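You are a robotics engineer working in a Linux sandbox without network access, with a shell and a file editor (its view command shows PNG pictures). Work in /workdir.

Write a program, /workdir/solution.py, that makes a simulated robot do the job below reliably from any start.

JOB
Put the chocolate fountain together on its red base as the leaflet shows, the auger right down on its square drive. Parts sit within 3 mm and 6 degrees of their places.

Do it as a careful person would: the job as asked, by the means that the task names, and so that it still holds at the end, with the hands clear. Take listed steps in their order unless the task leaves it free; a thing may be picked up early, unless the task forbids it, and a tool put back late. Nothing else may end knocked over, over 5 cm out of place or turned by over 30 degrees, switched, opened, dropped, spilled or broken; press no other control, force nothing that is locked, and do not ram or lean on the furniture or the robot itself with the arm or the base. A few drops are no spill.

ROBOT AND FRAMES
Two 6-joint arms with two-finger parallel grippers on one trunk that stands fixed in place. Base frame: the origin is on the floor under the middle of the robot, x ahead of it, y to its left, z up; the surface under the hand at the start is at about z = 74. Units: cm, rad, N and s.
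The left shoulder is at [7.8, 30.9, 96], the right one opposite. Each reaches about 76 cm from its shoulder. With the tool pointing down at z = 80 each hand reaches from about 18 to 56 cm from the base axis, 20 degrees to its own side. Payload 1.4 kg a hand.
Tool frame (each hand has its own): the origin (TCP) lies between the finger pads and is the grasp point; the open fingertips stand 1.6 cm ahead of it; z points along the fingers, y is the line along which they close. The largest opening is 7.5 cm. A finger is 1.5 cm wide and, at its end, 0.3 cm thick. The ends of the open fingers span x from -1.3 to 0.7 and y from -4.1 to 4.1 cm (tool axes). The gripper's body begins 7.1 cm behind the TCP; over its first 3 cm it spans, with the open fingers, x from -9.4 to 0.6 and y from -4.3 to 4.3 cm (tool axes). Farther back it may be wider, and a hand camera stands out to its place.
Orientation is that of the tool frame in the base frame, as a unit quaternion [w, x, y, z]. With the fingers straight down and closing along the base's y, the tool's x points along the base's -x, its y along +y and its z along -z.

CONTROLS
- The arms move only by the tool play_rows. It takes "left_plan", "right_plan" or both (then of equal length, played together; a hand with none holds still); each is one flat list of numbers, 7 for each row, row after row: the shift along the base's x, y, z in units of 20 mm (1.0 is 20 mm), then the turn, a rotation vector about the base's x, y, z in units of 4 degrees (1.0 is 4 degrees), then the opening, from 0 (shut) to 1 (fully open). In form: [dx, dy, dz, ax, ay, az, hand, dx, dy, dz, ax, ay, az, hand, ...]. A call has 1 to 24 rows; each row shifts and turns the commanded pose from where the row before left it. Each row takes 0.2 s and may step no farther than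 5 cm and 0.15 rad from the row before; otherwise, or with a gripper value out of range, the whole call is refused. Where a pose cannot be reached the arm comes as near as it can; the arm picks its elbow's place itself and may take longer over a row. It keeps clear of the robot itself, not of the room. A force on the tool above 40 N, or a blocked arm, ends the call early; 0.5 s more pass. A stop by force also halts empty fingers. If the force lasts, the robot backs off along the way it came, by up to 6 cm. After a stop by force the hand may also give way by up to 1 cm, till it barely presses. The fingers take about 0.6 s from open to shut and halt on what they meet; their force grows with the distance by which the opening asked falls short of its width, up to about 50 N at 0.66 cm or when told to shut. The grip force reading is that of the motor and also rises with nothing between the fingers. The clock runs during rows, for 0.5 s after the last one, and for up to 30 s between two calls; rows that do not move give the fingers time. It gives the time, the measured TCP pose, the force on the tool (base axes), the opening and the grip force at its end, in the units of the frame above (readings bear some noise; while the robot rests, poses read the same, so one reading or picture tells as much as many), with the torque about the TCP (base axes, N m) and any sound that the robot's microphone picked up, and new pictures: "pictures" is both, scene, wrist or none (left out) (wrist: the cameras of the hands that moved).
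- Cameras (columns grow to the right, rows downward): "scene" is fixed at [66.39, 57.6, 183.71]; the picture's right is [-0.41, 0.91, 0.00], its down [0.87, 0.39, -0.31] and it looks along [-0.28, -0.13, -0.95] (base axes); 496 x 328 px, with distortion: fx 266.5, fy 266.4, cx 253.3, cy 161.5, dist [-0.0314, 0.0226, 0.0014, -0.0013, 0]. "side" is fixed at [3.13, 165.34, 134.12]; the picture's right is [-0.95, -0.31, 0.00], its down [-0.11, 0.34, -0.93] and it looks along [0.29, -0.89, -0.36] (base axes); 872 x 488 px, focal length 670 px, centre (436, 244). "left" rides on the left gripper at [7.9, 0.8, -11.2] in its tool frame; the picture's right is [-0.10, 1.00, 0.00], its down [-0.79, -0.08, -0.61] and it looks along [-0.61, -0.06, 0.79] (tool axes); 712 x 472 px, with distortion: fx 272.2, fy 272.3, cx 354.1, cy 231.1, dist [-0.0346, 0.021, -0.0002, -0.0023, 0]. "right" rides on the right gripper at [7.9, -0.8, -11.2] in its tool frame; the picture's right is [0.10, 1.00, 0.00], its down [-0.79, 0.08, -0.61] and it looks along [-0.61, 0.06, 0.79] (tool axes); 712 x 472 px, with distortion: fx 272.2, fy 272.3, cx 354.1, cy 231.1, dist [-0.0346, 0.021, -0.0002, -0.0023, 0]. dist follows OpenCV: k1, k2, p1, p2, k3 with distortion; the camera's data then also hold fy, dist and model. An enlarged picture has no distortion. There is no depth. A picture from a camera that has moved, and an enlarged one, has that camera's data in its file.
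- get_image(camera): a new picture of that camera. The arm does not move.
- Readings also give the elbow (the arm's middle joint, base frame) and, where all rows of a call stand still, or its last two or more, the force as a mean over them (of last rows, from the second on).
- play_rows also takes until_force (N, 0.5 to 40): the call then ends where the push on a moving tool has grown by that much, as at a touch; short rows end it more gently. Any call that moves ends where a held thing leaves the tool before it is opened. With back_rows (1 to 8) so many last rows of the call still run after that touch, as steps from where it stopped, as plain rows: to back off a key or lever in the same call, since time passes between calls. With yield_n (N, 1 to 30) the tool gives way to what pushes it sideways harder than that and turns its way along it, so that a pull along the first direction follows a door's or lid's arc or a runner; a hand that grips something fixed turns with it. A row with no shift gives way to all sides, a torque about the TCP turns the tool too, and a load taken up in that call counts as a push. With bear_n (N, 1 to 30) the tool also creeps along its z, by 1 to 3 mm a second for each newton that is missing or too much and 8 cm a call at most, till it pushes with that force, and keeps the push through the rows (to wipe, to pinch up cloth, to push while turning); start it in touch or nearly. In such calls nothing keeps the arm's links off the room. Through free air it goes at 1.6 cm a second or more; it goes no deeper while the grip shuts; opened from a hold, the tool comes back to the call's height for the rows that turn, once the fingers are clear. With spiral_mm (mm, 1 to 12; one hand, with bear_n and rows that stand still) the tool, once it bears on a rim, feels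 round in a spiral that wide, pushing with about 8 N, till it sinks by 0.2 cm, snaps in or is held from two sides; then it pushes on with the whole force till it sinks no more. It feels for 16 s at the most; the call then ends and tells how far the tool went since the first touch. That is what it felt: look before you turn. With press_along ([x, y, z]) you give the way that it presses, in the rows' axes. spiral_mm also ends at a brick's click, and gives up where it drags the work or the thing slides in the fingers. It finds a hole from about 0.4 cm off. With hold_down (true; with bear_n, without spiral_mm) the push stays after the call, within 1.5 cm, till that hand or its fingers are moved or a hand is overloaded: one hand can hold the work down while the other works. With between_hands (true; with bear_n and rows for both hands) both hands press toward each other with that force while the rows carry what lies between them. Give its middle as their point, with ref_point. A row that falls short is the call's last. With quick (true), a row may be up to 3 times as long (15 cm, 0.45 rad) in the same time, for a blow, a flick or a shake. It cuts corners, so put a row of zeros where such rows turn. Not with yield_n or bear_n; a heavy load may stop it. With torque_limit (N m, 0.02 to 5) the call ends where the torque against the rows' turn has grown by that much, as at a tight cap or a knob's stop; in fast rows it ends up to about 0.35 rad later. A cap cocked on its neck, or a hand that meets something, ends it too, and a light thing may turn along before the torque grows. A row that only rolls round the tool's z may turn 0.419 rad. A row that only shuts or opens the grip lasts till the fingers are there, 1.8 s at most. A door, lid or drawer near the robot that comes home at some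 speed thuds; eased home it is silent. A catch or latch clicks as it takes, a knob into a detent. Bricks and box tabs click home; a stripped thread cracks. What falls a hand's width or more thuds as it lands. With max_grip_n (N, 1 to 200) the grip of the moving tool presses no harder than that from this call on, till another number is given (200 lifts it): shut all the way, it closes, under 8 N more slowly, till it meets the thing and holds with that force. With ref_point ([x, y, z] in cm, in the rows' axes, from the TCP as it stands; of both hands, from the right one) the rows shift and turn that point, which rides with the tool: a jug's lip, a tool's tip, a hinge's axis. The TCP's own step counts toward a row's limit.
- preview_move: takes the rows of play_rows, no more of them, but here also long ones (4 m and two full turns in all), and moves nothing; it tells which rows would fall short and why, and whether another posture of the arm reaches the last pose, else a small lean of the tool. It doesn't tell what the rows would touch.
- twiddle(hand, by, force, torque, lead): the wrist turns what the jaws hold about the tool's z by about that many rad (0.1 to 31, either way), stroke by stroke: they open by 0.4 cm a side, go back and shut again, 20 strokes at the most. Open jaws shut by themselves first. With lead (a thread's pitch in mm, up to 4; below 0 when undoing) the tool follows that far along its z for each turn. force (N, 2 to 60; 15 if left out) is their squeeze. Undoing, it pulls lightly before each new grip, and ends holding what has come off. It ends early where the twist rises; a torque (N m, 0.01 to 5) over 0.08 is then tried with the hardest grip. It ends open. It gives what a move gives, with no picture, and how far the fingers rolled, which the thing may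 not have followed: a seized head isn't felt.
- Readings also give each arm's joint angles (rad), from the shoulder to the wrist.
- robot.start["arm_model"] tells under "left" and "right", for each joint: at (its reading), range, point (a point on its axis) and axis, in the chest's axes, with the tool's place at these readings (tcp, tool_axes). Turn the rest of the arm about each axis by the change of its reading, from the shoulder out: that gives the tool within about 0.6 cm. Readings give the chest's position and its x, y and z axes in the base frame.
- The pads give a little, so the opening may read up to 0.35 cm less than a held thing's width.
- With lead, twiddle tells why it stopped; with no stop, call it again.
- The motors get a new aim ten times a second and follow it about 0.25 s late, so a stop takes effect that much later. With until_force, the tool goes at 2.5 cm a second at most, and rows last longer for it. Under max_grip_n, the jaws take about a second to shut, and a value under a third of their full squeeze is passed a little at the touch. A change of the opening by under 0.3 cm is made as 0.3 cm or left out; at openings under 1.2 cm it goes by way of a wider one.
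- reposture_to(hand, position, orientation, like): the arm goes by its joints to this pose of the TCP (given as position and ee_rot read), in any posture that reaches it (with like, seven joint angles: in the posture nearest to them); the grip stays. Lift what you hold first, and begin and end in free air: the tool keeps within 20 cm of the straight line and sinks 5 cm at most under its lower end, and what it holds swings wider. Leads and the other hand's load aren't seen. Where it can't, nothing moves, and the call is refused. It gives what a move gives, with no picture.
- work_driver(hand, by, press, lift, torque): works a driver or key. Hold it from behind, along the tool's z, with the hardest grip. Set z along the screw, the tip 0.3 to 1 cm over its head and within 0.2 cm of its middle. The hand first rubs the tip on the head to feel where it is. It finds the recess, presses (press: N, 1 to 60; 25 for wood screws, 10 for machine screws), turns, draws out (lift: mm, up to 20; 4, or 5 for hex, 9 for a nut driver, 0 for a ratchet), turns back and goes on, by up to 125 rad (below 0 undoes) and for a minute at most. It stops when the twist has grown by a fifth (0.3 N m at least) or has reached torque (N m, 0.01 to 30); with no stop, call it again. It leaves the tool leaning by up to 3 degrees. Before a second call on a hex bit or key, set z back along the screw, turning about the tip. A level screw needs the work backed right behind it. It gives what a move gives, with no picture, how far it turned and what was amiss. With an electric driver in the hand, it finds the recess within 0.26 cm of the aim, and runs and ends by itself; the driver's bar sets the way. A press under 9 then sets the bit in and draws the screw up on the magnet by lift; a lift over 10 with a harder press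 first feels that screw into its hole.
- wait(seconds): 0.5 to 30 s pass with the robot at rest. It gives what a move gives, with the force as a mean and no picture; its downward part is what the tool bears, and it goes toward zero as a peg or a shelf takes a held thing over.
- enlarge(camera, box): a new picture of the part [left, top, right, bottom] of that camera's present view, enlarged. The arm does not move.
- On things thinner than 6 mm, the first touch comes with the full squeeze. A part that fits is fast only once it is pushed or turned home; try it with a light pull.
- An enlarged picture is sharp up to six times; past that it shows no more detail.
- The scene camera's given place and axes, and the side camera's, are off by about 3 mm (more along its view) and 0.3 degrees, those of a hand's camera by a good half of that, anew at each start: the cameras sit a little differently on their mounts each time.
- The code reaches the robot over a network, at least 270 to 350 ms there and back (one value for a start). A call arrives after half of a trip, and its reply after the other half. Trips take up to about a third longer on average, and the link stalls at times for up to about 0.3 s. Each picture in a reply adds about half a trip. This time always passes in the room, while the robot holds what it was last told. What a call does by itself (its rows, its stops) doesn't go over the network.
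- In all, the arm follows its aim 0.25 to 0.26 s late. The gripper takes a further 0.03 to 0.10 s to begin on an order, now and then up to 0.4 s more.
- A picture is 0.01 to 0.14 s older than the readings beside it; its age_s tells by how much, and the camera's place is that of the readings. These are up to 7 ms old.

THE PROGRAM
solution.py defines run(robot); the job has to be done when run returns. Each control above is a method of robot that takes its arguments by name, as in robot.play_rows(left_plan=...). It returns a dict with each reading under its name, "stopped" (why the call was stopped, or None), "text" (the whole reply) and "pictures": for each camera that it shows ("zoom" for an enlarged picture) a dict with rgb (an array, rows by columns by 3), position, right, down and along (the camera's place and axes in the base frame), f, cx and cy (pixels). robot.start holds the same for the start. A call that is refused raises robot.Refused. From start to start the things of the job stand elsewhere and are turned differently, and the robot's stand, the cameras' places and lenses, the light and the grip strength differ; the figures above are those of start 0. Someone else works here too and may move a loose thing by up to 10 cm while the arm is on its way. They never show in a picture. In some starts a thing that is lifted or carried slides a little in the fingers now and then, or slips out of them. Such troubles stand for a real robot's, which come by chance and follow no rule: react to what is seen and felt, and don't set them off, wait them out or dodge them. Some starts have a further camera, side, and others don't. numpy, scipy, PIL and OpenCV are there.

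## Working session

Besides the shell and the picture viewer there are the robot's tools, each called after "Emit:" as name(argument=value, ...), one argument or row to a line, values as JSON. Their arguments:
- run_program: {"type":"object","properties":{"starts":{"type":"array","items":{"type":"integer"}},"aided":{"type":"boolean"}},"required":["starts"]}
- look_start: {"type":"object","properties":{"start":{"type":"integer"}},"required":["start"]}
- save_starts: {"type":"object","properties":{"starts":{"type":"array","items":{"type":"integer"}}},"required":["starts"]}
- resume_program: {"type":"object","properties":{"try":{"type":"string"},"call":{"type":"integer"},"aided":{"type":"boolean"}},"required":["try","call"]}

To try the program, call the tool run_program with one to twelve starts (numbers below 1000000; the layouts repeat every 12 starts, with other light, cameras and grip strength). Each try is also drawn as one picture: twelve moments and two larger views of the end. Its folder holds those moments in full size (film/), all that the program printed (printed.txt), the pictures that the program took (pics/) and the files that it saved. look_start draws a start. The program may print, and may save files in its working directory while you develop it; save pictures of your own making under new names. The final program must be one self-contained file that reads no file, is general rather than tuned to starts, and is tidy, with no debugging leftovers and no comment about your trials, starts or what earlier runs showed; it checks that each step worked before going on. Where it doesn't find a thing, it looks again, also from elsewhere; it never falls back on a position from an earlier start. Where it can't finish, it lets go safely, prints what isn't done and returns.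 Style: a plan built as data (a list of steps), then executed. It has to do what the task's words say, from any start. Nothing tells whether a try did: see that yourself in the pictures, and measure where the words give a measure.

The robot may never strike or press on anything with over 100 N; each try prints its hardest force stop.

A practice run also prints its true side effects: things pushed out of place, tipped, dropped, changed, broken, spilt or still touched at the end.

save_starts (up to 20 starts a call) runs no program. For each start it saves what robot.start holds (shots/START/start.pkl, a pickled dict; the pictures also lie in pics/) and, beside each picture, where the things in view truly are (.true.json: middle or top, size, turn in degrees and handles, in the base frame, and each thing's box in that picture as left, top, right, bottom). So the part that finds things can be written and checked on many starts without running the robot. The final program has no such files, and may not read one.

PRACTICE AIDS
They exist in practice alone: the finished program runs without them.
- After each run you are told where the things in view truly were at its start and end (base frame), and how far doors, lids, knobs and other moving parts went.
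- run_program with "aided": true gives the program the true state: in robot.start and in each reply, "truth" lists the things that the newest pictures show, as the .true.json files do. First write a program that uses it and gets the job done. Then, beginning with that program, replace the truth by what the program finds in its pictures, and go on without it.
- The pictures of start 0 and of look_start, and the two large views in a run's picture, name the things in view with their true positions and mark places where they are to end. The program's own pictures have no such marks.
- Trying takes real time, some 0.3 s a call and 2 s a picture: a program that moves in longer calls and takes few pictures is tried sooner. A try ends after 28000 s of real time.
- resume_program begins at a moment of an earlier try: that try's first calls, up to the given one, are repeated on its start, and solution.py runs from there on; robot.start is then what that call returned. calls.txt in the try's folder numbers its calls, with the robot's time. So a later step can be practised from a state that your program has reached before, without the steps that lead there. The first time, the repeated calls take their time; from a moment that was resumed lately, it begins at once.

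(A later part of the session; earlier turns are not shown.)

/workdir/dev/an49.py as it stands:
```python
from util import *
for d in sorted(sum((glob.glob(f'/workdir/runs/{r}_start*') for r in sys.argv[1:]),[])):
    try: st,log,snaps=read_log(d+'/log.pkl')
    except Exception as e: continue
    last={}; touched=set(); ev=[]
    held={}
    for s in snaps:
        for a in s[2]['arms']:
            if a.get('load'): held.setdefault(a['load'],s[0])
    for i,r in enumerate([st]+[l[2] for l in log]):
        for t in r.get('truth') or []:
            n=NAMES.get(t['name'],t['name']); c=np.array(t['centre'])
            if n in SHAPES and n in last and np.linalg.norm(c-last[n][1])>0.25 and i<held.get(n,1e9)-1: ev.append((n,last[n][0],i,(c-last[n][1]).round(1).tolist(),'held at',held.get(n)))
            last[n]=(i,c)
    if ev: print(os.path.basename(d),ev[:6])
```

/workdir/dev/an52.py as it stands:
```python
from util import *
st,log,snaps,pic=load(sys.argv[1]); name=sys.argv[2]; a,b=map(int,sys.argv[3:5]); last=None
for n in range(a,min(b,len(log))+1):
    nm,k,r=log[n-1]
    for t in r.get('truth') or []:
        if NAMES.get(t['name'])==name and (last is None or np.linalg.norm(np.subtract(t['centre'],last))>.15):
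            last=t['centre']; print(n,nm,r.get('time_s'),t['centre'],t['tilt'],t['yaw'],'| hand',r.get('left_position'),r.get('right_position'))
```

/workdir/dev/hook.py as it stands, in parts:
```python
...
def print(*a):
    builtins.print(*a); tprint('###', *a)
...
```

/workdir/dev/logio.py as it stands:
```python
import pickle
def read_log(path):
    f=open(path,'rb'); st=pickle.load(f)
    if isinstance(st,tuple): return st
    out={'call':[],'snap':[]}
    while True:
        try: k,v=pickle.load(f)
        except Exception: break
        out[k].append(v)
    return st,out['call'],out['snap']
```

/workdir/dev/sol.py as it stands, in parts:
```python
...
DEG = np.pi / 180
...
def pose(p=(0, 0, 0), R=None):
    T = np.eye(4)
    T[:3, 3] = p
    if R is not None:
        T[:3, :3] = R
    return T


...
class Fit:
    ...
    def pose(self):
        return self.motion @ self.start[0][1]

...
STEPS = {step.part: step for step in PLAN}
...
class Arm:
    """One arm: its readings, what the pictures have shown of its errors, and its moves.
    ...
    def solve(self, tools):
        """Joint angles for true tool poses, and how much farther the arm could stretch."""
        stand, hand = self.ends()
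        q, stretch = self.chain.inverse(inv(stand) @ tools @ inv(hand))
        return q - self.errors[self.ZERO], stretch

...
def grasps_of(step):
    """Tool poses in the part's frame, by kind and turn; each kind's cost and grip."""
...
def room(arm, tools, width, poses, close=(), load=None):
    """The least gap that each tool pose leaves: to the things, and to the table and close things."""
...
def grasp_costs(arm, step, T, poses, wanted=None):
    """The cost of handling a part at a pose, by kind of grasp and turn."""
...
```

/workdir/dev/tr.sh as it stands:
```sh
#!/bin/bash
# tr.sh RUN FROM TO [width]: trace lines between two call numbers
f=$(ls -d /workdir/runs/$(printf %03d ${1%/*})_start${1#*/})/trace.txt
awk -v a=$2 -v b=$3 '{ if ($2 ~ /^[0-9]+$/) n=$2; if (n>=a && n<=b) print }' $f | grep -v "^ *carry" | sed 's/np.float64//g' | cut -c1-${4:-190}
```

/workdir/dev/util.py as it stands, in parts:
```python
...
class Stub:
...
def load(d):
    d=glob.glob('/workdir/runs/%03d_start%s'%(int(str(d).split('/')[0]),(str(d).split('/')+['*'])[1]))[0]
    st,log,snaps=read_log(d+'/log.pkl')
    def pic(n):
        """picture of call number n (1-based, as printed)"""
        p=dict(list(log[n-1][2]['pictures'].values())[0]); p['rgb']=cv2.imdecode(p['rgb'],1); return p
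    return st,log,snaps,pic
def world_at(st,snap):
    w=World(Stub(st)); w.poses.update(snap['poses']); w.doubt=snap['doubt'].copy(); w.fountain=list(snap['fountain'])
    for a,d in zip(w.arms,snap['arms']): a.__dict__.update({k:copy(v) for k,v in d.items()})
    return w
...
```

```bash
cd /workdir && grep -E "hunt" runs/019_start40/trace.txt | head -14 | cut -c1-260; echo; grep -E "hunt" runs/018_start31/trace.txt | head -14 | cut -c1-260; cat dev/an45.py; cd dev; python3 an45.py 18/31:auger 19/40:tower
```

```text
  hunt 6 base True 2.2s [(38, 46, 0.91)] err[-0.41, 0.75, -0.01] tilt 0.1/0
  hunt 7 bowl True 2.9s [(32, 71, 0.75)] err[-0.48, 0.7, -0.06] tilt 0.1/0
  hunt 8 large True 3.1s [(42, 29, 0.88)] err[-0.31, 0.79, -0.01] tilt 0.0/0
  hunt 9 middle True 2.7s [(57, 11, 0.83)] err[-0.31, 0.91, -0.0] tilt 0.0/0
  hunt 10 small True 2.8s [(57, 56, 0.91)] err[-0.5, 0.85, -0.0] tilt 0.0/0
  hunt 11 board True 2.7s [(29, 22, 0.94)] err[-0.27, 0.76, 0.05] tilt 0.0/0 yaw 180
  hunt 21 auger True 32.9s [(29, 22, 0.42), (29, 17, 0.59), (28, 25, 0.36), (31, 23, 0.39), (30, 29, 0.22), (30, 17, 0.33), (29, 27, 0.35), (32, 33, 0.25), (32, 31, 0.34), (30, 15, 0.35)] err[-0.31, 0.75, 0.0] tilt 0.1/0 yaw -76
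  hunt 23 tower True 5.2s [(55, 68, 0.27), (30, 23, 0.83)] err[-0.23, 0.74, -0.67] tilt 0.2/0
  hunt 24 crown True 2.8s [(58, 72, 0.9)] err[-0.57, 0.82, 0.05] tilt 0.0/0
  hunt 117 auger True 25.4s [(24, 19, 0.57), (28, 27, 0.32), (38, 33, 0.41), (29, 25, 0.39), (29, 14, 0.18), (28, 26, 0.23), (29, 34, 0.27), (30, 11, 0.18), (24, 17, 0.28), (28, 27, 0.16)] err[-0.36, 0.7, 1.0] tilt 0.2/0 yaw 41
  hunt 135 auger False 17.0s [(24, 19, 0.48), (27, 19, 0.28), (32, 16, 0.31), (29, 18, 0.23), (27, 27, 0.22), (15, 21, 0.34), (27, 19, 0.43), (31, 19, 0.3), (15, 16, 0.32), (26, 16, 0.3)] 
  hunt 146 auger True 16.3s [(24, 19, 0.63), (30, 33, 0.24), (28, 28, 0.25), (26, 25, 0.28), (27, 30, 0.25), (24, 17, 0.28)] err[-0.4, 0.7, 0.99] tilt 0.2/0 yaw -1
  hunt 219 tower True 1.9s [(28, 22, 0.8)] err[-0.12, 0.8, -0.91] tilt 0.1/0
  hunt 434 small True 1.9s [(55, 55, 0.92)] err[-0.56, 0.86, -0.0] tilt 0.1/0

  hunt 6 base True 2.3s [([51.0, 9.0], np.float64(0.97))] err[0.49, 0.27, 0.0] tilt 0.1/0
  hunt 7 bowl True 2.2s [([66.0, 29.0], np.float64(0.77))] err[0.61, 0.25, -0.05] tilt 0.0/0
  hunt 8 large True 2.0s [([46.0, -19.0], np.float64(0.87))] err[0.34, 0.37, -0.0] tilt 0.0/0
  hunt 9 middle True 2.3s [([31.0, -31.0], np.float64(0.9))] err[0.3, 0.5, -0.0] tilt 0.1/0
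  hunt 10 small True 2.5s [([69.0, -0.0], np.float64(0.9))] err[0.43, 0.23, -0.0] tilt 0.0/0
  hunt 11 board True 3.0s [([30.0, -2.0], np.float64(0.93))] err[0.43, 0.5, 0.06] tilt 0.0/0 yaw 179
  hunt 17 auger True 23.4s [([26.0, -5.0], np.float64(0.69)), ([37.0, -10.0], np.float64(0.36)), ([26.0, -5.0], np.float64(0.65)), ([39.0, 5.0], np.float64(0.3)), ([27.0, -8.0], np.float64(0.31)), ([35.0, 9.0], np.float64(0.23))] err[0.38, 0.47, -0.0] tilt 0.1
  hunt 18 tower True 2.9s [([37.0, -10.0], np.float64(0.76))] err[0.33, 0.47, 0.04] tilt 0.2/0
  hunt 19 crown True 4.0s [([80.0, 20.0], np.float64(0.87))] err[0.53, 0.18, 0.05] tilt 0.0/0
from an44 import *
ims=[]
for run,name in [a.split(':') for a in sys.argv[1:]]:
    w,v,P,st=scene(run,5); log=load(run)[1]; tr=true_things(st['truth']+log[4][2]['truth'])
    for n in list(w.missing):
        if n==name: break
        w.poses[n]=tr[n]; w.missing.remove(n)
    place=(w.poses['board'][:3,3],14) if name=='auger' else WHOLE_TABLE
    seeds=[]; _s=scan
    def sc(view,maps,parts,spots):
        r=_s(view,maps,parts,spots); seeds.extend((s,shifted(parts[0][1],sh)) for s,sh in r); return r
    sol.scan=sc
    leads=next(w.leads(name,v,*place)); clear=w.unexplained(v,[name])
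    seeds.sort(key=lambda s:-s[0]); print(run,name,[(i,round(float(s),2)) for i,(s,T) in enumerate(seeds) if np.linalg.norm((T-tr[name])[:2,3])<1.6][:3],round(float(seeds[0][0]),2))
    im=draw(v,[],k=3)
    for f in leads+[Fit(v,[(SHAPES[name],tr[name])],looseness(name,tr[name]),leads[0].others)]:
        f.refine(); print('  ',f.pose[:3,3],round(f.merit,2),f.count,round(w.halo(v,f.parts,f.others),2),clear[v.pixel(outline(v,f.parts)[0])].mean().round(2)); im=draw(v,f.parts,im,k=3)
    c=(v.project(tr[name][:3,3])*3).astype(int); ims.append(np.pad(im,((300,300),(300,300),(0,0)))[c[1]+100:c[1]+500,c[0]+50:c[0]+550])
tile(ims,'/tmp/a.png',3)
18/31 auger [(0, 0.61), (1, 0.6), (2, 0.59)] 0.61
   [ 35.91 -10.32  75.  ] 0.66 63 0.75 1.0
   [26.13 -5.2  75.  ] 0.6 61 1 0.72
   [38.47 -9.56 75.  ] 0.63 62 0.73 0.84
   [31.36  0.45 75.  ] 0.53 59 1 0.75
   [33.17 -9.61 75.  ] 0.44 68 0.82 1.0
   [26.16 -5.24 75.  ] 0.63 63 1 0.75
19/40 tower [(1, 0.53)] 0.54
   [29.86 23.02 74.33] 0.68 75 1 0.58
   [55.2  67.89 74.45] 0.59 78 1.0 1.0
   [27.51 26.99 74.63] 0.54 81 1.0 0.75
   [23.97 69.51 74.39] 0.56 79 1.0 0.2
   [68.45 75.69 74.06] 0.52 76 0.7 1.0
   [29.73 22.82 74.85] 0.62 76 1 0.61
```

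Emit:
run_program(
  starts=[48,49,50,51,52,53,54,55,152,57,58,59],
  aided=true,
)

```text
start 48: the program ran to its end; ended at 651 s after 391 calls; force stops 0; side effects: none; picture: runs/020_start48/film.png
truly, at the start (base frame, cm): fountain base middle [38.1, 51.8, 79.1], turned -83.0 degrees; fountain bowl middle [35.5, 72.9, 76.1], turned -176.0 degrees; fountain auger middle [27.3, 23.1, 83.2], turned -87.0 degrees; fountain tower middle [22.8, 52.8, 81.7], turned -172.0 degrees; large fountain tier middle [40.7, 34.6, 75.6], turned -90.0 degrees; middle fountain tier middle [48.8, 14.4, 75.6], turned -132.0 degrees; small fountain tier middle [58.2, 49.8, 75.6], turned -110.0 degrees; fountain crown middle [52.2, 83.7, 75.3], turned -61.0 degrees; peg board middle [27.0, 28.1, 75.1], turned -87.0 degrees
truly, at the end (base frame, cm): fountain base middle [38.1, 51.8, 79.1], turned -83.0 degrees; fountain bowl middle [38.5, 51.8, 83.1], turned 146.0 degrees; fountain auger middle [38.5, 51.9, 91.0], turned -83.0 degrees; fountain tower middle [38.6, 51.9, 89.1], turned 123.0 degrees; large fountain tier middle [38.6, 51.9, 86.9], turned -115.0 degrees; middle fountain tier middle [38.6, 51.9, 90.1], turned -77.0 degrees; small fountain tier middle [38.6, 51.9, 93.1], turned -110.0 degrees; fountain crown middle [38.6, 51.9, 97.1], turned -31.0 degrees; press barrel middle [28.5, -66.0, 79.0], turned -90.0 degrees
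bowl: the bowl has been moved
real 1066s calls 391 cpu 65 {'play_rows': 642, 'get_image': 158, 'enlarge': 31, 'wait': 146}

start 49: the program ran to its end; ended at 590 s after 357 calls; force stops 0; side effects: none; picture: runs/020_start49/film.png
truly, at the start (base frame, cm): fountain base middle [39.4, 45.4, 79.1], turned -92.0 degrees; fountain bowl middle [30.4, 72.4, 76.1], turned -60.0 degrees; fountain auger middle [29.4, 15.2, 83.2], turned -85.0 degrees; fountain tower middle [26.4, 44.2, 81.7], turned -3.0 degrees; large fountain tier middle [47.8, 27.0, 75.6], turned -76.0 degrees; middle fountain tier middle [43.0, 4.1, 75.6], turned 27.0 degrees; small fountain tier middle [52.1, 60.4, 75.6], turned -82.0 degrees; fountain crown middle [54.1, 41.2, 75.3], turned 168.0 degrees; peg board middle [28.9, 20.1, 75.1], turned -85.0 degrees
truly, at the end (base frame, cm): fountain base middle [37.5, 51.8, 79.1], turned -93.0 degrees; fountain bowl middle [38.0, 51.8, 83.1], turned -65.0 degrees; fountain auger middle [38.0, 51.9, 91.0], turned -4.0 degrees; fountain tower middle [38.0, 51.8, 89.1], turned -37.0 degrees; large fountain tier middle [38.1, 51.8, 86.9], turned -11.0 degrees; middle fountain tier middle [38.1, 51.9, 90.1], turned 91.0 degrees; small fountain tier middle [38.1, 51.7, 93.1], turned -147.0 degrees; fountain crown middle [38.1, 51.8, 97.1], turned -177.0 degrees; press barrel middle [28.5, -71.0, 79.0], turned -90.0 degrees
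bowl: the base has been moved
real 1020s calls 357 cpu 50 {'play_rows': 643, 'get_image': 143, 'enlarge': 19, 'wait': 148}

start 50: the program ran to its end; ended at 699 s after 429 calls; force stops 0; side effects: none; picture: runs/020_start50/film.png
truly, at the start (base frame, cm): fountain base middle [48.0, 9.7, 79.1], turned -132.0 degrees; fountain bowl middle [64.5, 26.2, 76.1], turned 38.0 degrees; fountain auger middle [22.9, -8.3, 83.2], turned -146.0 degrees; fountain tower middle [29.9, -6.7, 82.7], turned -142.0 degrees; large fountain tier middle [55.5, -18.7, 75.6], turned 54.0 degrees; middle fountain tier middle [36.3, -24.3, 75.6], turned -126.0 degrees; small fountain tier middle [64.1, -6.4, 75.6], turned -42.0 degrees; fountain crown middle [76.1, 10.3, 75.3], turned 43.0 degrees; peg board middle [27.0, -5.4, 75.1], turned -146.0 degrees
truly, at the end (base frame, cm): fountain base middle [48.0, 9.7, 79.1], turned -132.0 degrees; fountain bowl middle [48.4, 9.4, 83.1], turned 14.0 degrees; fountain auger middle [48.3, 9.4, 91.0], turned -132.0 degrees; fountain tower middle [48.4, 9.5, 89.1], turned -107.0 degrees; large fountain tier middle [48.4, 9.5, 86.9], turned 109.0 degrees; middle fountain tier middle [48.4, 9.5, 90.1], turned -96.0 degrees; small fountain tier middle [48.4, 9.5, 93.1], turned -22.0 degrees; fountain crown middle [48.4, 9.5, 97.1], turned 59.0 degrees; star die middle [-18.0, -66.8, 77.1], turned -135.0 degrees; leaflet middle [-1.5, -93.2, 87.3], turned -135.0 degrees; barrel seal middle [-21.6, -54.8, 74.2], turned -135.0 degrees; parts block middle [-21.6, -70.4, 75.5], turned -135.0 degrees
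real 1162s calls 429 cpu 54 {'play_rows': 741, 'get_image': 155, 'enlarge': 37, 'wait': 158}

start 51: the program ran to its end; ended at 650 s after 375 calls; force stops 0; side effects: none; picture: runs/020_start51/film.png
truly, at the start (base frame, cm): fountain base middle [51.5, 6.5, 79.1], turned -137.0 degrees; fountain bowl middle [66.6, 25.4, 76.1], turned -53.0 degrees; fountain auger middle [25.8, -5.8, 83.2], turned -138.0 degrees; fountain tower middle [43.3, 17.0, 81.7], turned -29.0 degrees; large fountain tier middle [41.3, -15.1, 75.6], turned -130.0 degrees; middle fountain tier middle [34.6, -35.8, 75.6], turned -20.0 degrees; small fountain tier middle [66.3, -7.0, 75.6], turned 131.0 degrees; fountain crown middle [72.9, 3.8, 75.3], turned 77.0 degrees; peg board middle [29.5, -2.5, 75.1], turned -138.0 degrees
truly, at the end (base frame, cm): fountain base middle [51.5, 6.5, 79.1], turned -137.0 degrees; fountain bowl middle [51.8, 6.1, 83.1], turned -74.0 degrees; fountain auger middle [51.8, 6.2, 91.0], turned -140.0 degrees; fountain tower middle [51.8, 6.2, 89.1], turned -34.0 degrees; large fountain tier middle [51.9, 6.2, 86.9], turned -106.0 degrees; middle fountain tier middle [51.9, 6.2, 90.1], turned 60.0 degrees; small fountain tier middle [51.8, 6.2, 93.1], turned 146.0 degrees; fountain crown middle [80.7, 7.2, 75.3], turned 77.0 degrees; leaflet middle [-1.5, -93.2, 87.3], turned -135.0 degrees; parts block middle [-21.6, -70.4, 75.5], turned -135.0 degrees
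bowl: the crown is out of reach for that grasp
bowl: the crown has been moved
crown: the crown cannot be taken as it seems to lie
crown: the crown cannot be taken as it seems to lie
crown: the crown cannot be taken as it seems to lie
crown: the crown cannot be taken as it seems to lie
crown: the crown cannot be taken as it seems to lie
crown: the crown cannot be taken as it seems to lie
crown: the crown cannot be taken as it seems to lie
crown: the crown cannot be taken as it seems to lie
crown: the crown cannot be taken as it seems to lie
crown: the crown cannot be taken as it seems to lie
crown: the crown cannot be taken as it seems to lie
crown: the crown cannot be taken as it seems to lie
Not fitted: crown (too many setbacks)
real 1078s calls 375 cpu 83 {'play_rows': 634, 'get_image': 145, 'enlarge': 64, 'wait': 125}

start 52: the program ran to its end; ended at 615 s after 370 calls; force stops 0; side effects: none; picture: runs/020_start52/film.png
truly, at the start (base frame, cm): fountain base middle [37.8, 45.4, 79.1], turned -86.0 degrees; fountain bowl middle [32.5, 70.1, 76.1], turned -86.0 degrees; fountain auger middle [29.2, 16.7, 83.2], turned -90.0 degrees; fountain tower middle [30.1, 22.1, 82.7], turned -106.0 degrees; large fountain tier middle [42.0, 28.0, 75.6], turned -91.0 degrees; middle fountain tier middle [56.9, 10.4, 75.6], turned 120.0 degrees; small fountain tier middle [57.9, 55.4, 75.6], turned -106.0 degrees; fountain crown middle [58.5, 71.1, 75.3], turned 85.0 degrees; peg board middle [29.2, 21.7, 75.1], turned -90.0 degrees
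truly, at the end (base frame, cm): fountain base middle [37.8, 45.4, 79.1], turned -86.0 degrees; fountain bowl middle [38.3, 45.5, 83.1], turned -119.0 degrees; fountain auger middle [38.3, 45.5, 91.0], turned 3.0 degrees; fountain tower middle [38.3, 45.5, 89.1], turned -24.0 degrees; large fountain tier middle [38.4, 45.5, 86.9], turned -136.0 degrees; middle fountain tier middle [38.4, 45.5, 90.1], turned 170.0 degrees; small fountain tier middle [38.4, 45.5, 93.1], turned -51.0 degrees; fountain crown middle [38.3, 45.5, 97.1], turned 71.0 degrees; press barrel middle [28.5, -71.0, 79.0], turned -90.0 degrees; press piston middle [28.5, -60.0, 75.5], turned -90.0 degrees; barrel seal middle [28.5, -49.0, 74.2], turned -90.0 degrees
real 1042s calls 370 cpu 66 {'play_rows': 615, 'get_image': 139, 'enlarge': 52, 'wait': 140}

start 53: the program ran to its end; ended at 632 s after 368 calls; force stops 0; side effects: none; picture: runs/020_start53/film.png
truly, at the start (base frame, cm): fountain base middle [51.1, 6.6, 79.1], turned -137.0 degrees; fountain bowl middle [64.0, 25.0, 76.1], turned -135.0 degrees; fountain auger middle [25.0, -8.8, 83.2], turned -144.0 degrees; fountain tower middle [37.3, 11.7, 81.7], turned -160.0 degrees; large fountain tier middle [49.6, -18.9, 75.6], turned -144.0 degrees; middle fountain tier middle [30.4, -26.8, 75.6], turned -23.0 degrees; small fountain tier middle [71.6, 8.7, 75.6], turned 52.0 degrees; fountain crown middle [59.9, -4.0, 75.3], turned -38.0 degrees; peg board middle [29.0, -5.9, 75.1], turned -144.0 degrees
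truly, at the end (base frame, cm): fountain base middle [51.1, 6.6, 79.1], turned -137.0 degrees; fountain bowl middle [51.4, 6.3, 83.1], turned -166.0 degrees; fountain auger middle [51.4, 6.3, 91.0], turned -137.0 degrees; fountain tower middle [51.5, 6.3, 89.1], turned -159.0 degrees; large fountain tier middle [51.5, 6.3, 86.9], turned -125.0 degrees; middle fountain tier middle [51.5, 6.3, 90.1], turned 11.0 degrees; small fountain tier middle [51.5, 6.3, 93.1], turned 71.0 degrees; fountain crown middle [51.5, 6.3, 97.1], turned -78.0 degrees; star die middle [-18.0, -66.8, 77.1], turned -135.0 degrees; barrel seal middle [-21.6, -54.8, 74.2], turned -135.0 degrees; parts block middle [-21.6, -70.4, 75.5], turned -135.0 degrees; leaflet middle [-1.5, -93.2, 87.3], turned -135.0 degrees
real 1143s calls 368 cpu 101 {'play_rows': 684, 'get_image': 146, 'enlarge': 33, 'wait': 148}

start 54: the program ran to its end; ended at 798 s after 432 calls; force stops 0; side effects: none; picture: runs/020_start54/film.png
truly, at the start (base frame, cm): fountain base middle [51.9, 10.7, 79.1], turned 39.0 degrees; fountain bowl middle [67.6, 28.7, 76.1], turned -38.0 degrees; fountain auger middle [27.9, -6.1, 83.2], turned -137.0 degrees; fountain tower middle [35.1, 4.7, 82.7], turned 51.0 degrees; large fountain tier middle [46.0, -13.8, 75.6], turned 53.0 degrees; middle fountain tier middle [32.3, -24.1, 75.6], turned -140.0 degrees; small fountain tier middle [66.8, -5.7, 75.6], turned -74.0 degrees; fountain crown middle [77.7, 12.2, 75.3], turned 136.0 degrees; peg board middle [31.6, -2.6, 75.1], turned -137.0 degrees
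truly, at the end (base frame, cm): fountain base middle [51.9, 10.7, 79.1], turned 39.0 degrees; fountain bowl middle [51.7, 11.0, 83.1], turned -48.0 degrees; fountain auger middle [51.7, 11.0, 91.0], turned -145.0 degrees; fountain tower middle [51.8, 11.0, 89.1], turned 71.0 degrees; large fountain tier middle [51.8, 11.1, 86.9], turned 83.0 degrees; middle fountain tier middle [51.8, 11.0, 90.1], turned -100.0 degrees; small fountain tier middle [51.7, 11.1, 93.1], turned -54.0 degrees; fountain crown middle [51.8, 11.0, 97.1], turned 134.0 degrees; leaflet middle [-1.5, -93.2, 87.3], turned -135.0 degrees
bowl: the bowl has been moved
real 1350s calls 432 cpu 127 {'play_rows': 843, 'get_image': 154, 'enlarge': 36, 'wait': 161}

start 55: the program ran to its end; ended at 760 s after 473 calls; force stops 0; side effects: none; picture: runs/020_start55/film.png
truly, at the start (base frame, cm): fountain base middle [50.8, 9.1, 79.1], turned -153.0 degrees; fountain bowl middle [65.5, 29.1, 76.1], turned 169.0 degrees; fountain auger middle [25.7, -5.8, 83.2], turned -132.0 degrees; fountain tower middle [36.5, -10.5, 81.7], turned -136.0 degrees; large fountain tier middle [46.0, -18.9, 75.6], turned -39.0 degrees; middle fountain tier middle [31.0, -32.0, 75.6], turned -162.0 degrees; small fountain tier middle [69.0, -0.3, 75.6], turned -9.0 degrees; fountain crown middle [79.7, 19.5, 75.3], turned 136.0 degrees; peg board middle [29.1, -2.1, 75.1], turned -132.0 degrees
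truly, at the end (base frame, cm): fountain base middle [50.8, 9.1, 79.1], turned -153.0 degrees; fountain bowl middle [51.1, 8.7, 83.1], turned 141.0 degrees; fountain auger middle [51.0, 8.7, 91.0], turned -63.0 degrees; fountain tower middle [51.1, 8.7, 89.1], turned -107.0 degrees; large fountain tier middle [51.1, 8.6, 86.9], turned -13.0 degrees; middle fountain tier middle [51.1, 8.7, 90.1], turned -117.0 degrees; small fountain tier middle [51.1, 8.7, 93.1], turned 1.0 degrees; fountain crown middle [51.1, 8.6, 97.1], turned 80.0 degrees; star die middle [-18.0, -66.8, 77.1], turned -135.0 degrees; leaflet middle [-1.5, -93.2, 87.3], turned -135.0 degrees; parts block middle [-21.6, -70.4, 75.5], turned -135.0 degrees
real 1258s calls 473 cpu 69 {'play_rows': 784, 'get_image': 170, 'enlarge': 30, 'wait': 176}

start 152: the program ran to its end; ended at 884 s after 499 calls; force stops 0; side effects: none; picture: runs/020_start152/film.png
truly, at the start (base frame, cm): fountain base middle [46.9, 8.8, 79.1], turned -134.0 degrees; fountain bowl middle [65.7, 29.3, 76.1], turned 164.0 degrees; fountain auger middle [27.2, -6.2, 83.2], turned -164.0 degrees; fountain tower middle [33.1, -24.3, 76.2], turned 177.0 degrees; large fountain tier middle [54.5, -17.1, 75.6], turned 119.0 degrees; middle fountain tier middle [24.2, -22.1, 75.6], turned 136.0 degrees; small fountain tier middle [68.8, 2.8, 75.6], turned -6.0 degrees; fountain crown middle [79.8, 19.3, 75.3], turned -39.0 degrees; peg board middle [32.0, -4.9, 75.1], turned -164.0 degrees
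truly, at the end (base frame, cm): fountain base middle [46.9, 8.8, 79.1], turned -134.0 degrees; fountain bowl middle [47.3, 8.6, 83.1], turned 145.0 degrees; fountain auger middle [47.2, 8.5, 91.0], turned -135.0 degrees; fountain tower middle [47.3, 8.6, 89.1], turned 29.0 degrees; large fountain tier middle [47.3, 8.6, 86.9], turned 153.0 degrees; middle fountain tier middle [47.3, 8.6, 90.1], turned -159.0 degrees; small fountain tier middle [47.3, 8.7, 93.1], turned 8.0 degrees; fountain crown middle [47.3, 8.6, 97.1], turned 11.0 degrees
bowl: the crown is out of reach for that grasp
   STOPPED 63 stopped in row 5 (left hand): the held thing left the tool; the comman
bowl: the bowl is not where it was
bowl: the bowl has been moved
real 1355s calls 499 cpu 115 {'play_rows': 834, 'get_image': 165, 'enlarge': 48, 'wait': 156}

start 57: the program ran to its end; ended at 626 s after 386 calls; force stops 0; side effects: none; picture: runs/020_start57/film.png
truly, at the start (base frame, cm): fountain base middle [40.2, 46.8, 79.1], turned -85.0 degrees; fountain bowl middle [38.3, 78.7, 76.1], turned -77.0 degrees; fountain auger middle [33.2, 16.6, 83.2], turned -91.0 degrees; fountain tower middle [31.0, 23.3, 82.7], turned -71.0 degrees; large fountain tier middle [52.9, 27.9, 75.6], turned -117.0 degrees; middle fountain tier middle [53.1, 9.6, 75.6], turned -76.0 degrees; small fountain tier middle [58.9, 50.2, 75.6], turned -63.0 degrees; fountain crown middle [58.1, 78.1, 75.3], turned 77.0 degrees; barrel seal middle [33.5, -49.0, 74.2], turned -90.0 degrees; star die middle [44.5, -55.0, 77.1], turned -90.0 degrees; peg board middle [33.3, 21.6, 75.1], turned -91.0 degrees; parts block middle [44.5, -60.0, 75.5], turned -90.0 degrees; press piston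 middle [33.5, -60.0, 75.5], turned -90.0 degrees; press barrel middle [33.5, -71.0, 79.0], turned -90.0 degrees
truly, at the end (base frame, cm): fountain base middle [40.2, 46.8, 79.1], turned -85.0 degrees; fountain bowl middle [40.7, 46.9, 83.1], turned -107.0 degrees; fountain auger middle [40.6, 46.9, 91.0], turned 5.0 degrees; fountain tower middle [40.7, 46.9, 89.1], turned 4.0 degrees; large fountain tier middle [40.8, 46.9, 86.9], turned -121.0 degrees; middle fountain tier middle [40.8, 46.9, 90.1], turned -31.0 degrees; small fountain tier middle [40.8, 46.9, 93.1], turned -103.0 degrees; fountain crown middle [40.8, 46.9, 97.1], turned 120.0 degrees
bowl: the crown is out of reach for that grasp
real 1097s calls 386 cpu 64 {'play_rows': 662, 'get_image': 153, 'enlarge': 33, 'wait': 158}

start 58: the program ran to its end; ended at 726 s after 433 calls; force stops 0; side effects: none; picture: runs/020_start58/film.png
truly, at the start (base frame, cm): fountain base middle [51.1, 6.9, 79.1], turned -136.0 degrees; fountain bowl middle [63.6, 27.8, 76.1], turned -84.0 degrees; fountain auger middle [26.9, -7.4, 83.2], turned -160.0 degrees; fountain tower middle [41.0, 17.0, 81.7], turned 178.0 degrees; large fountain tier middle [48.6, -17.8, 75.6], turned 52.0 degrees; middle fountain tier middle [36.9, -30.7, 75.6], turned 127.0 degrees; small fountain tier middle [63.9, -3.8, 75.6], turned 174.0 degrees; fountain crown middle [73.0, 8.0, 75.3], turned -134.0 degrees; peg board middle [31.6, -5.7, 75.1], turned -160.0 degrees
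truly, at the end (base frame, cm): fountain base middle [51.1, 6.9, 79.1], turned -136.0 degrees; fountain bowl middle [51.4, 6.6, 83.1], turned -105.0 degrees; fountain auger middle [51.4, 6.5, 91.0], turned -137.0 degrees; fountain tower middle [51.5, 6.6, 89.1], turned 168.0 degrees; large fountain tier middle [51.5, 6.6, 86.9], turned 80.0 degrees; middle fountain tier middle [51.5, 6.5, 90.1], turned 159.0 degrees; small fountain tier middle [51.5, 6.6, 93.1], turned 164.0 degrees; fountain crown middle [51.5, 6.5, 97.1], turned 173.0 degrees; leaflet middle [-1.5, -93.2, 87.3], turned -135.0 degrees
bowl: the crown is out of reach for that grasp
real 1140s calls 433 cpu 74 {'play_rows': 702, 'get_image': 150, 'enlarge': 41, 'wait': 146}

start 59: the program ran to its end; ended at 729 s after 396 calls; force stops 0; side effects: none; picture: runs/020_start59/film.png
truly, at the start (base frame, cm): fountain base middle [53.6, 8.4, 79.1], turned 137.0 degrees; fountain bowl middle [69.0, 24.9, 76.1], turned -146.0 degrees; fountain auger middle [24.4, -9.0, 83.2], turned -134.0 degrees; fountain tower middle [34.1, 10.3, 81.7], turned -176.0 degrees; large fountain tier middle [51.6, -16.4, 75.6], turned -138.0 degrees; middle fountain tier middle [40.1, -26.7, 75.6], turned -126.0 degrees; small fountain tier middle [64.3, -7.7, 75.6], turned -155.0 degrees; fountain crown middle [71.4, 0.7, 75.3], turned -75.0 degrees; peg board middle [27.9, -5.4, 75.1], turned -134.0 degrees
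truly, at the end (base frame, cm): fountain base middle [48.2, 13.3, 79.1], turned 134.0 degrees; fountain bowl middle [47.9, 13.0, 83.1], turned -166.0 degrees; fountain auger middle [47.9, 12.9, 91.0], turned -137.0 degrees; fountain tower middle [47.9, 13.0, 89.1], turned -166.0 degrees; large fountain tier middle [48.0, 12.9, 86.9], turned -118.0 degrees; middle fountain tier middle [47.9, 12.9, 90.1], turned -91.0 degrees; small fountain tier middle [47.9, 13.0, 93.1], turned -130.0 degrees; fountain crown middle [48.0, 13.0, 97.1], turned -35.0 degrees; star die middle [-18.0, -66.8, 77.1], turned -135.0 degrees; leaflet middle [-1.5, -93.2, 87.3], turned -135.0 degrees
bowl: the base has been moved
real 1152s calls 396 cpu 66 {'play_rows': 719, 'get_image': 155, 'enlarge': 32, 'wait': 157}
```

```bash
cd /workdir && dev/tr.sh 20/51 20 75 220; python3 - <<'E'
import sys; sys.path.insert(0,'dev')
E
cd dev; python3 an52.py 20/51 crown 1 80 | cut -c1-200 | head -30; python3 an49.py 020 2>&1 | tail -20
```

```text
  hunt 22 tower False 33.8s [(71, 5, 0.31), (43, 4, 0.18), (30, 5, 0.25), (72, -6, 0.24), (64, 33, 0.21), (10, -45, 0.35), (69, -9, 0.29), (72, 5, 0.28), (87, 4, 0.36), (79, -7, 0.27)] 
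  hunt 23 crown True 4.5s [(72, 4, 0.86)] err[-0.83, 0.22, 0.05] tilt 0.1/0
park 23 t=19 left 135
park 24 t=46 right 135
  hunt 31 tower True 13.5s [(78, 4, 0.3), (82, 2, 0.34), (30, 5, 0.24), (33, 5, 0.27), (72, -6, 0.24), (73, -8, 0.25), (44, 4, 0.19), (44, 4, 0.2), (40, 16, 0.24), (43, 17, 0.84)] err[-0.79, 0.36, 0.78] tilt 0.1/0
take 31 t=49 crown left t38 c8.7 w0.65
  look 36 l w7.49 [57.1, 13.6, 91.6] corr [-0.84, 0.26, 0.19] 1.13deg bowl:0.87/245 small:0.74/157 base:0.90/140 crown:0.68/131 large:0.93/55
  look 39 l w7.49 [55.4, 4.8, 91.4] corr [-0.02, -0.09, -0.23] 0.23deg bowl:0.75/382 small:0.84/185 crown:0.69/131 base:0.99/67
  look 43 l w2.16 [66.0, 5.1, 81.3] corr [0.07, 0.23, -0.05] 0.10deg crown:0.75/223 base:0.89/107 small:0.91/56
### bowl: the crown is out of reach for that grasp
take 45 t=92 crown left t44 c9.7 w0.65
  look 49 l w2.16 [65.7, 6.1, 80.0] corr [-0.15, -0.17, 0.05] 0.14deg crown:0.18/210 base:0.81/126 small:0.79/51
chase 49 t=98 crown  True
  hunt 49 crown True 5.8s [(80, 7, 0.7), (81, 7, 0.47), (75, 5, 0.46)] err[-0.81, 0.21, 0.06] tilt 0.0/0
### bowl: the crown has been moved
take 51 t=106 bowl left t38 c1.7 w3.3
  look 55 l w5.47 [64.7, 25.8, 82.2] corr [0.01, -0.15, 0.04] 0.39deg bowl:0.79/525 crown:0.75/121 small:0.78/58
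  look 58 l w5.47 [65.3, 25.8, 78.4] corr [0.0, 0.01, -0.12] 0.16deg bowl:0.75/556 crown:0.78/57 small:0.84/32
  look 64 l w5.47 [65.7, 25.8, 76.3] corr [0.01, 0.02, -0.02] 0.05deg bowl:0.74/533 crown:0.78/34 small:0.80/25
  look 68 l w3.13 [64.9, 25.8, 77.7] corr [-0.02, 0.02, 0.0] 0.04deg bowl:0.73/524 small:0.79/37 crown:0.81/28
      held bowl off seat [14.09, 19.41, -5.66] moved [0.0, 0.09, 0.01] 0.1deg err[-0.56, 0.35, -0.01] tilt 2.1/2 | err[-0.7, 0.25, -0.0]
seat 68 t=134 left bowl
  look 71 l w3.13 [46.7, 8.9, 92.4] corr [-0.07, 0.02, -0.01] 0.11deg bowl:0.73/524 large:0.88/209 base:0.92/134 tower:0.87/61
      held bowl off seat [-4.09, 2.35, 9.04] moved [-0.01, 0.0, -0.0] 0.0deg err[-0.57, 0.16, -0.02] tilt 1.6/1 | err[-0.7, 0.23, -0.0]
thread 72 t=145 left bowl  10.0 0.13
  look 74 l w3.13 [50.2, 6.7, 87.1] corr [-0.0, -0.01, -0.04] 0.08deg bowl:0.74/524 large:0.89/162 base:0.88/137
      held bowl off seat [-0.56, 0.21, 3.79] moved [-0.0, 0.0, -0.0] 0.0deg err[-0.65, 0.2, -0.06] tilt 1.6/1 | err[-0.7, 0.22, -0.0]
1 play_rows 4.6 [72.9, 3.8, 75.3] 0 77.0 | hand [35.93, 29.05, 110.94] [30.42, -14.32, 98.5]
47 play_rows 96.1 [80.7, 7.2, 75.3] 0 77.0 | hand [66.63, 5.59, 79.84] [-15.32, -51.01, 109.8]
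020_start48 [('bowl', 27, 28, [-2.8, 7.7, 0.0], 'held at', 72)]
020_start49 [('base', 21, 22, [-1.9, 6.4, 0.0], 'held at', None)]
020_start50 [('crown', 43, 44, [-0.3, -0.1, 0.2], 'held at', 59)]
020_start51 [('crown', 46, 47, [7.8, 3.4, 0.0], 'held at', None)]
020_start54 [('bowl', 57, 58, [4.7, -5.8, 0.0], 'held at', 77)]
020_start55 [('crown', 83, 84, [0.4, 0.0, 0.0], 'held at', 89), ('crown', 84, 85, [0.3, 0.1, 0.0], 'held at', 89)]
020_start58 [('crown', 45, 46, [-2.2, 0.6, 0.0], 'held at', 59)]
020_start59 [('base', 24, 25, [-5.4, 4.9, 0.0], 'held at', None), ('board', 122, 123, [-0.3, -0.5, 0.0], 'held at', None)]
```

View /workdir/runs/020_start51/film.png

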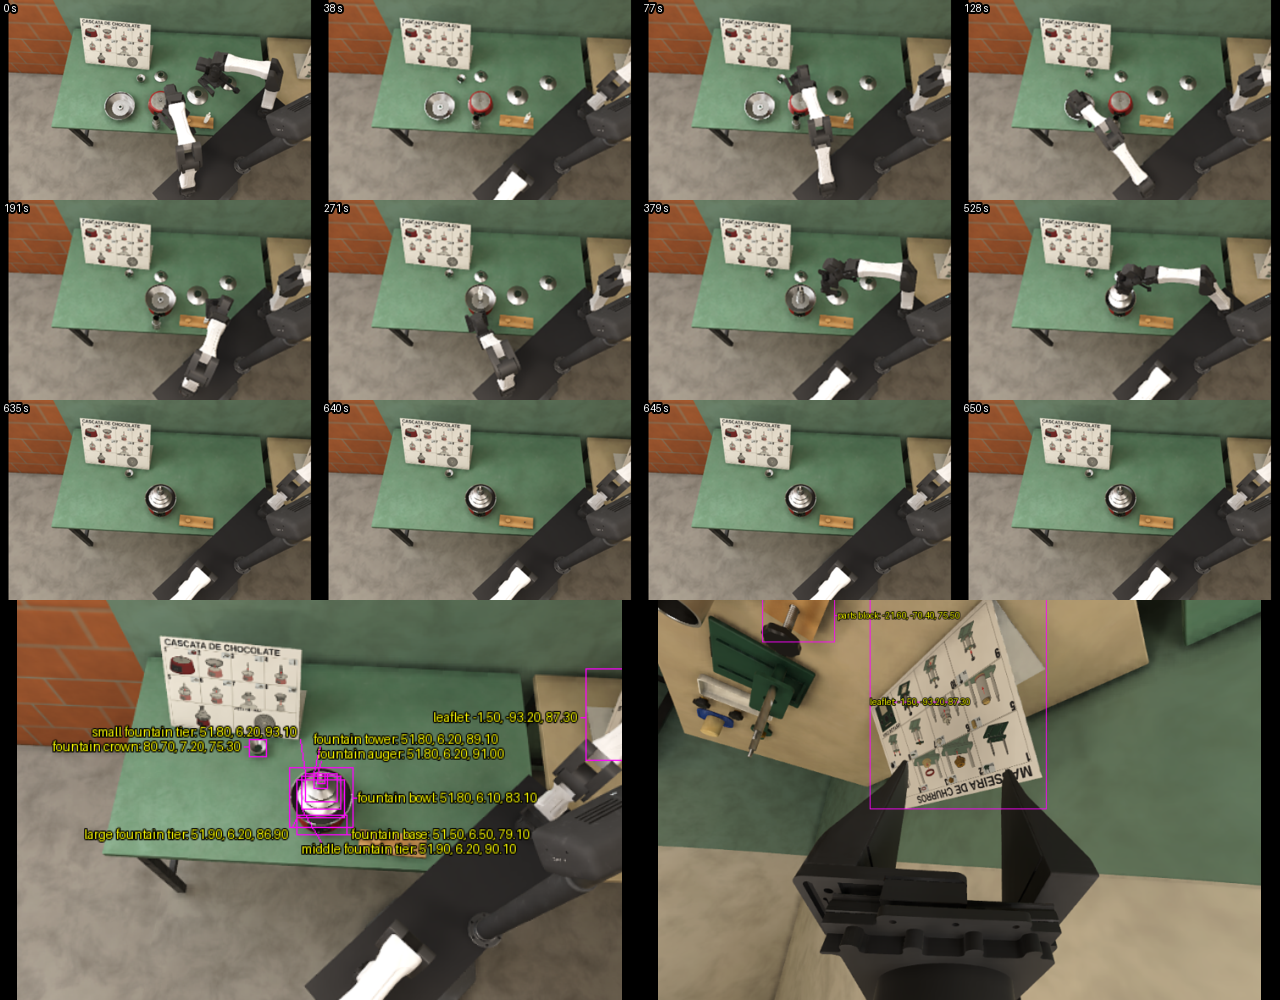

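```bash
cd /workdir/dev && cat > an56.py <<'E'
from util import *
st,log,snaps,pic=load('20/51')
w=world_at(st,snaps[6][2]); a=w.arms[0]; print(a.chain.hub,a.chain.links,a.chain.grip,a.chain.limits, w.poses['crown'][:3,3],np.hypot(*(w.poses['crown'][:2,3]-a.chain.hub[:2])), a.errors[:6],a.errors[6:12]/DEG)
a0=Arm(Stub(st),'left')
step=STEPS['crown']
for arm in (a0,a):
  for tilt in (38,44,50,55,60,65,70,75):
    g=step.spares[0]._replace(tilts=(tilt,)); s=step._replace(grips=[g]); far=0; farS=0
    for d in np.arange(70,84,.2):
        T=pose([*(arm.chain.hub[:2]+d*np.array([np.cos(-.3),np.sin(-.3)])),74])
        if np.isfinite(grasp_costs(arm,s,T,{'base':pose([30,70,74])})).any(): far=d
        gr=(T@grasps_of(s)[0]).reshape(-1,4,4)
        if arm.solve(gr)[1].max()>0: farS=d
    print(tilt,round(far,1),round(farS,1), room(arm,gr[:1],2.15,{},[])[1])
E
python3 an56.py
```

```text
[ 5.99 29.99 95.99] [[ 2.   -0.    0.  ]
 [ 0.    0.   26.4 ]
 [24.5  -0.    6.01]
 [ 7.4   0.    0.  ]] [ 4.4  -0.   16.63] [[-2.58 -1.54  0.03 -1.54  0.03 -2.06]
 [ 3.02  2.06  3.05  1.54  3.11  2.06]] [80.03  7.36 74.  ] 77.41911677399618 [-0.92  0.75  0.33  0.   -0.02  0.01] [ 0.17  1.4   0.03 -0.8  -1.4   0.1 ]
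38 71.6 71.8 [1.01]
44 73.6 73.8 [0.9]
50 75.4 75.6 [0.8]
55 76.6 76.8 [0.72]
60 77.6 77.6 [0.65]
65 78.2 78.4 [0.59]
70 78.6 78.8 [0.54]
75 0 79.0 [-0.09]
38 70.6 70.8 [1.01]
44 72.6 72.8 [0.9]
50 74.2 74.4 [0.8]
55 75.4 75.4 [0.72]
60 76.2 76.4 [0.65]
65 77.0 77.2 [0.59]
70 77.4 77.6 [0.54]
75 0 77.6 [-0.09]
```

```bash
cd /workdir && dev/tr.sh 20/58 34 75 200 | grep -v carry; cd dev; python3 an52.py 20/58 crown 1 80 | cut -c1-200 | head -12; cd ..; dev/tr.sh 20/55 70 110 200 | grep -v carry;  cd dev; python3 an52.py 20/55 crown 1 110 | cut -c1-200 | head -12
```

```text
  look 35 l w2.1 [66.3, 8.5, 80.1] corr [-0.42, -0.14, -0.25] 0.20deg crown:0.65/217 base:0.83/104
  look 38 l w2.1 [69.0, 8.0, 79.0] corr [0.08, 0.06, 0.03] 0.23deg crown:0.69/239 base:0.88/36
  look 44 l w2.1 [70.1, 7.8, 77.1] corr [-0.07, 0.04, -0.02] 0.13deg crown:0.66/242
### bowl: the crown is out of reach for that grasp
take 46 t=79 crown left t44 c10.1 w0.65
  look 50 l w2.1 [66.2, 7.2, 80.2] corr [0.01, 0.01, 0.13] 0.17deg crown:0.69/220 base:0.81/110 small:0.92/46
  look 53 l w2.1 [66.9, 7.8, 78.4] corr [0.02, 0.04, 0.02] 0.15deg crown:0.70/233 base:0.77/73
  look 57 l w2.1 [68.0, 7.9, 77.1] corr [0.03, -0.01, 0.06] 0.06deg crown:0.66/235 base:0.88/39
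  look 61 l w0.5 [67.6, 8.1, 78.8] corr [-0.01, 0.04, -0.09] 0.07deg crown:0.74/204 base:0.80/80
      held crown off seat [29.88, -8.04, -19.48] moved [0.64, 0.07, 0.46] 11.2deg err[0.12, -0.66, -0.05] tilt 9.9/10 | err[0.17, -0.79, -0.0]
set_down 61 t=98 left [47.0, 21.0, 74.0]
  look 64 l w0.5 [45.3, 23.5, 79.9] corr [0.07, -0.24, 0.22] 0.71deg crown:0.73/204 tower:0.72/292 bowl:0.60/79 base:0.82/74
      held crown off seat [5.7, 4.49, -18.99] moved [0.0, -0.01, 0.01] 0.2deg err[0.26, -0.63, 0.06] tilt 0.8/1 | err[0.2, -0.75, -0.0]
lower 64 t=106 left [47.0, 21.0, 74.0]
  look 71 l w2.1 [44.3, 26.4, 82.0] corr [-0.09, 0.04, -0.02] 0.12deg tower:0.70/245 crown:0.63/224 bowl:0.60/172 base:0.83/75
take 71 t=117 bowl left t38 c1.6 w3.3
  look 75 l w5.49 [62.4, 27.0, 82.2] corr [-0.02, -0.26, 0.04] 0.12deg bowl:0.70/524
1 play_rows 3.3 [73.0, 8.0, 75.3] 0 -134.0 | hand [29.71, 48.31, 111.37] [33.62, -21.19, 98.48]
46 play_rows 78.7 [70.8, 8.6, 75.3] 0 -129.0 | hand [67.65, 9.19, 80.51] [3.19, -60.06, 112.16]
58 play_rows 94.8 [71.3, 8.6, 75.8] 11 -126.0 | hand [68.73, 9.02, 76.78] [3.19, -60.06, 112.15]
59 play_rows 97.0 [70.9, 8.7, 77.6] 10 -126.0 | hand [68.4, 9.19, 78.74] [3.19, -60.06, 112.15]
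62 play_rows 104.8 [46.7, 21.4, 78.0] 1 173.0 | hand [45.55, 24.03, 79.86] [3.19, -60.06, 112.15]
65 play_rows 109.0 [46.6, 21.7, 75.9] 0 174.0 | hand [45.46, 24.28, 77.74] [3.19, -60.06, 112.15]
66 play_rows 111.0 [47.1, 21.7, 75.4] 1 173.0 | hand [45.9, 24.05, 77.18] [3.19, -60.06, 112.15]
  look 74 l w2.13 [73.0, 19.4, 80.6] corr [-0.07, -0.04, -0.16] 0.22deg crown:0.75/224
  look 77 l w2.13 [75.6, 19.4, 78.8] corr [0.0, -0.06, -0.03] 0.09deg crown:0.71/229
  look 83 l w2.13 [76.2, 19.3, 76.5] corr [-0.06, 0.04, 0.02] 0.02deg crown:0.75/217
  look 91 l w0.28 [76.8, 19.6, 79.5] corr [0.03, -0.01, 0.05] 0.08deg crown:0.80/199
      held crown off seat [44.17, 29.83, -18.89] moved [0.83, 0.02, 0.05] 13.0deg err[-0.09, 0.01, 0.03] tilt 13.2/13 | err[-0.02, 0.16, -0.06]
set_down 91 t=148 left [59.0, 27.0, 74.0]
  look 94 l w0.28 [56.7, 28.8, 80.5] corr [-0.0, -0.01, 0.03] 0.14deg crown:0.84/195
      held crown off seat [23.0, 37.35, -18.63] moved [0.02, -0.02, -0.0] 0.2deg err[0.12, 0.2, -0.07] tilt 0.9/1 | err[-0.02, 0.16, -0.06]
lower 94 t=154 left [59.0, 27.0, 74.0]
  look 101 l w2.18 [54.4, 30.7, 82.2] corr [-0.01, -0.01, 0.09] 0.09deg crown:0.76/229
  look 104 l w2.18 [48.6, 9.2, 91.3] corr [-0.03, -0.01, 0.01] 0.12deg bowl:0.78/439 large:0.81/215 crown:0.75/71 tower:0.77/40
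read_turn 104 t=172 left  drive [51.05, 8.88, 82.7]  
   turn drive 0.67 26.9 [-0.11  0.03  0.07  0.   -0.   -0.05] 
read_twirl 105 t=172 left auger
  look 108 l w2.18 [20.6, 1.1, 92.4] corr [0.01, 0.01, -0.06] 0.21deg auger:0.56/229 tower:0.79/215 bowl:0.70/168 middle:0.78/142 large:0.85/97 board:0.97/98 base:0.91/26
read_turn 108 t=179 left  auger [25.82, -6.07, 75.08]  
   turn auger 0.65 48.2 [-0.22  0.5  -0.11  0.    0.    0.  ] err[-0.09, 0.22, -0.03] tilt 0.1/0 yaw 0
take 109 t=179 auger left t32 c0.8 w1.04
1 play_rows 3.3 [79.7, 19.5, 75.3] 0 136.0 | hand [29.15, 48.89, 110.94] [30.8, -12.82, 98.56]
80 play_rows 134.0 [79.9, 19.4, 75.3] 0 135.0 | hand [77.03, 18.98, 77.31] [3.59, -59.8, 111.1]
84 play_rows 138.0 [80.3, 19.4, 75.3] 0 135.0 | hand [77.41, 19.14, 78.1] [3.63, -59.79, 111.11]
85 play_rows 139.9 [80.6, 19.5, 75.3] 0 135.0 | hand [77.19, 19.37, 77.83] [3.61, -59.78, 111.11]
88 play_rows 144.3 [80.6, 19.5, 75.8] 14 134.0 | hand [77.17, 19.53, 77.21] [3.61, -59.78, 111.11]
89 play_rows 146.5 [80.4, 19.6, 78.1] 13 134.0 | hand [76.99, 19.55, 79.66] [3.61, -59.78, 111.11]
92 play_rows 152.3 [59.3, 26.9, 78.5] 1 101.0 | hand [56.79, 28.65, 80.53] [3.61, -59.78, 111.11]
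95 play_rows 156.4 [58.8, 26.8, 76.1] 0 100.0 | hand [56.28, 28.59, 78.06] [3.61, -59.77, 111.11]
96 play_rows 158.5 [58.9, 26.8, 75.4] 0 100.0 | hand [56.4, 28.28, 77.31] [3.61, -59.77, 111.11]
97 play_rows 159.5 [59.1, 26.8, 75.5] 0 100.0 | hand [56.53, 28.32, 77.44] [3.61, -59.77, 111.11]
98 play_rows 160.8 [59.1, 26.8, 75.3] 0 100.0 | hand [56.54, 28.33, 77.43] [3.61, -59.77, 111.11]
```

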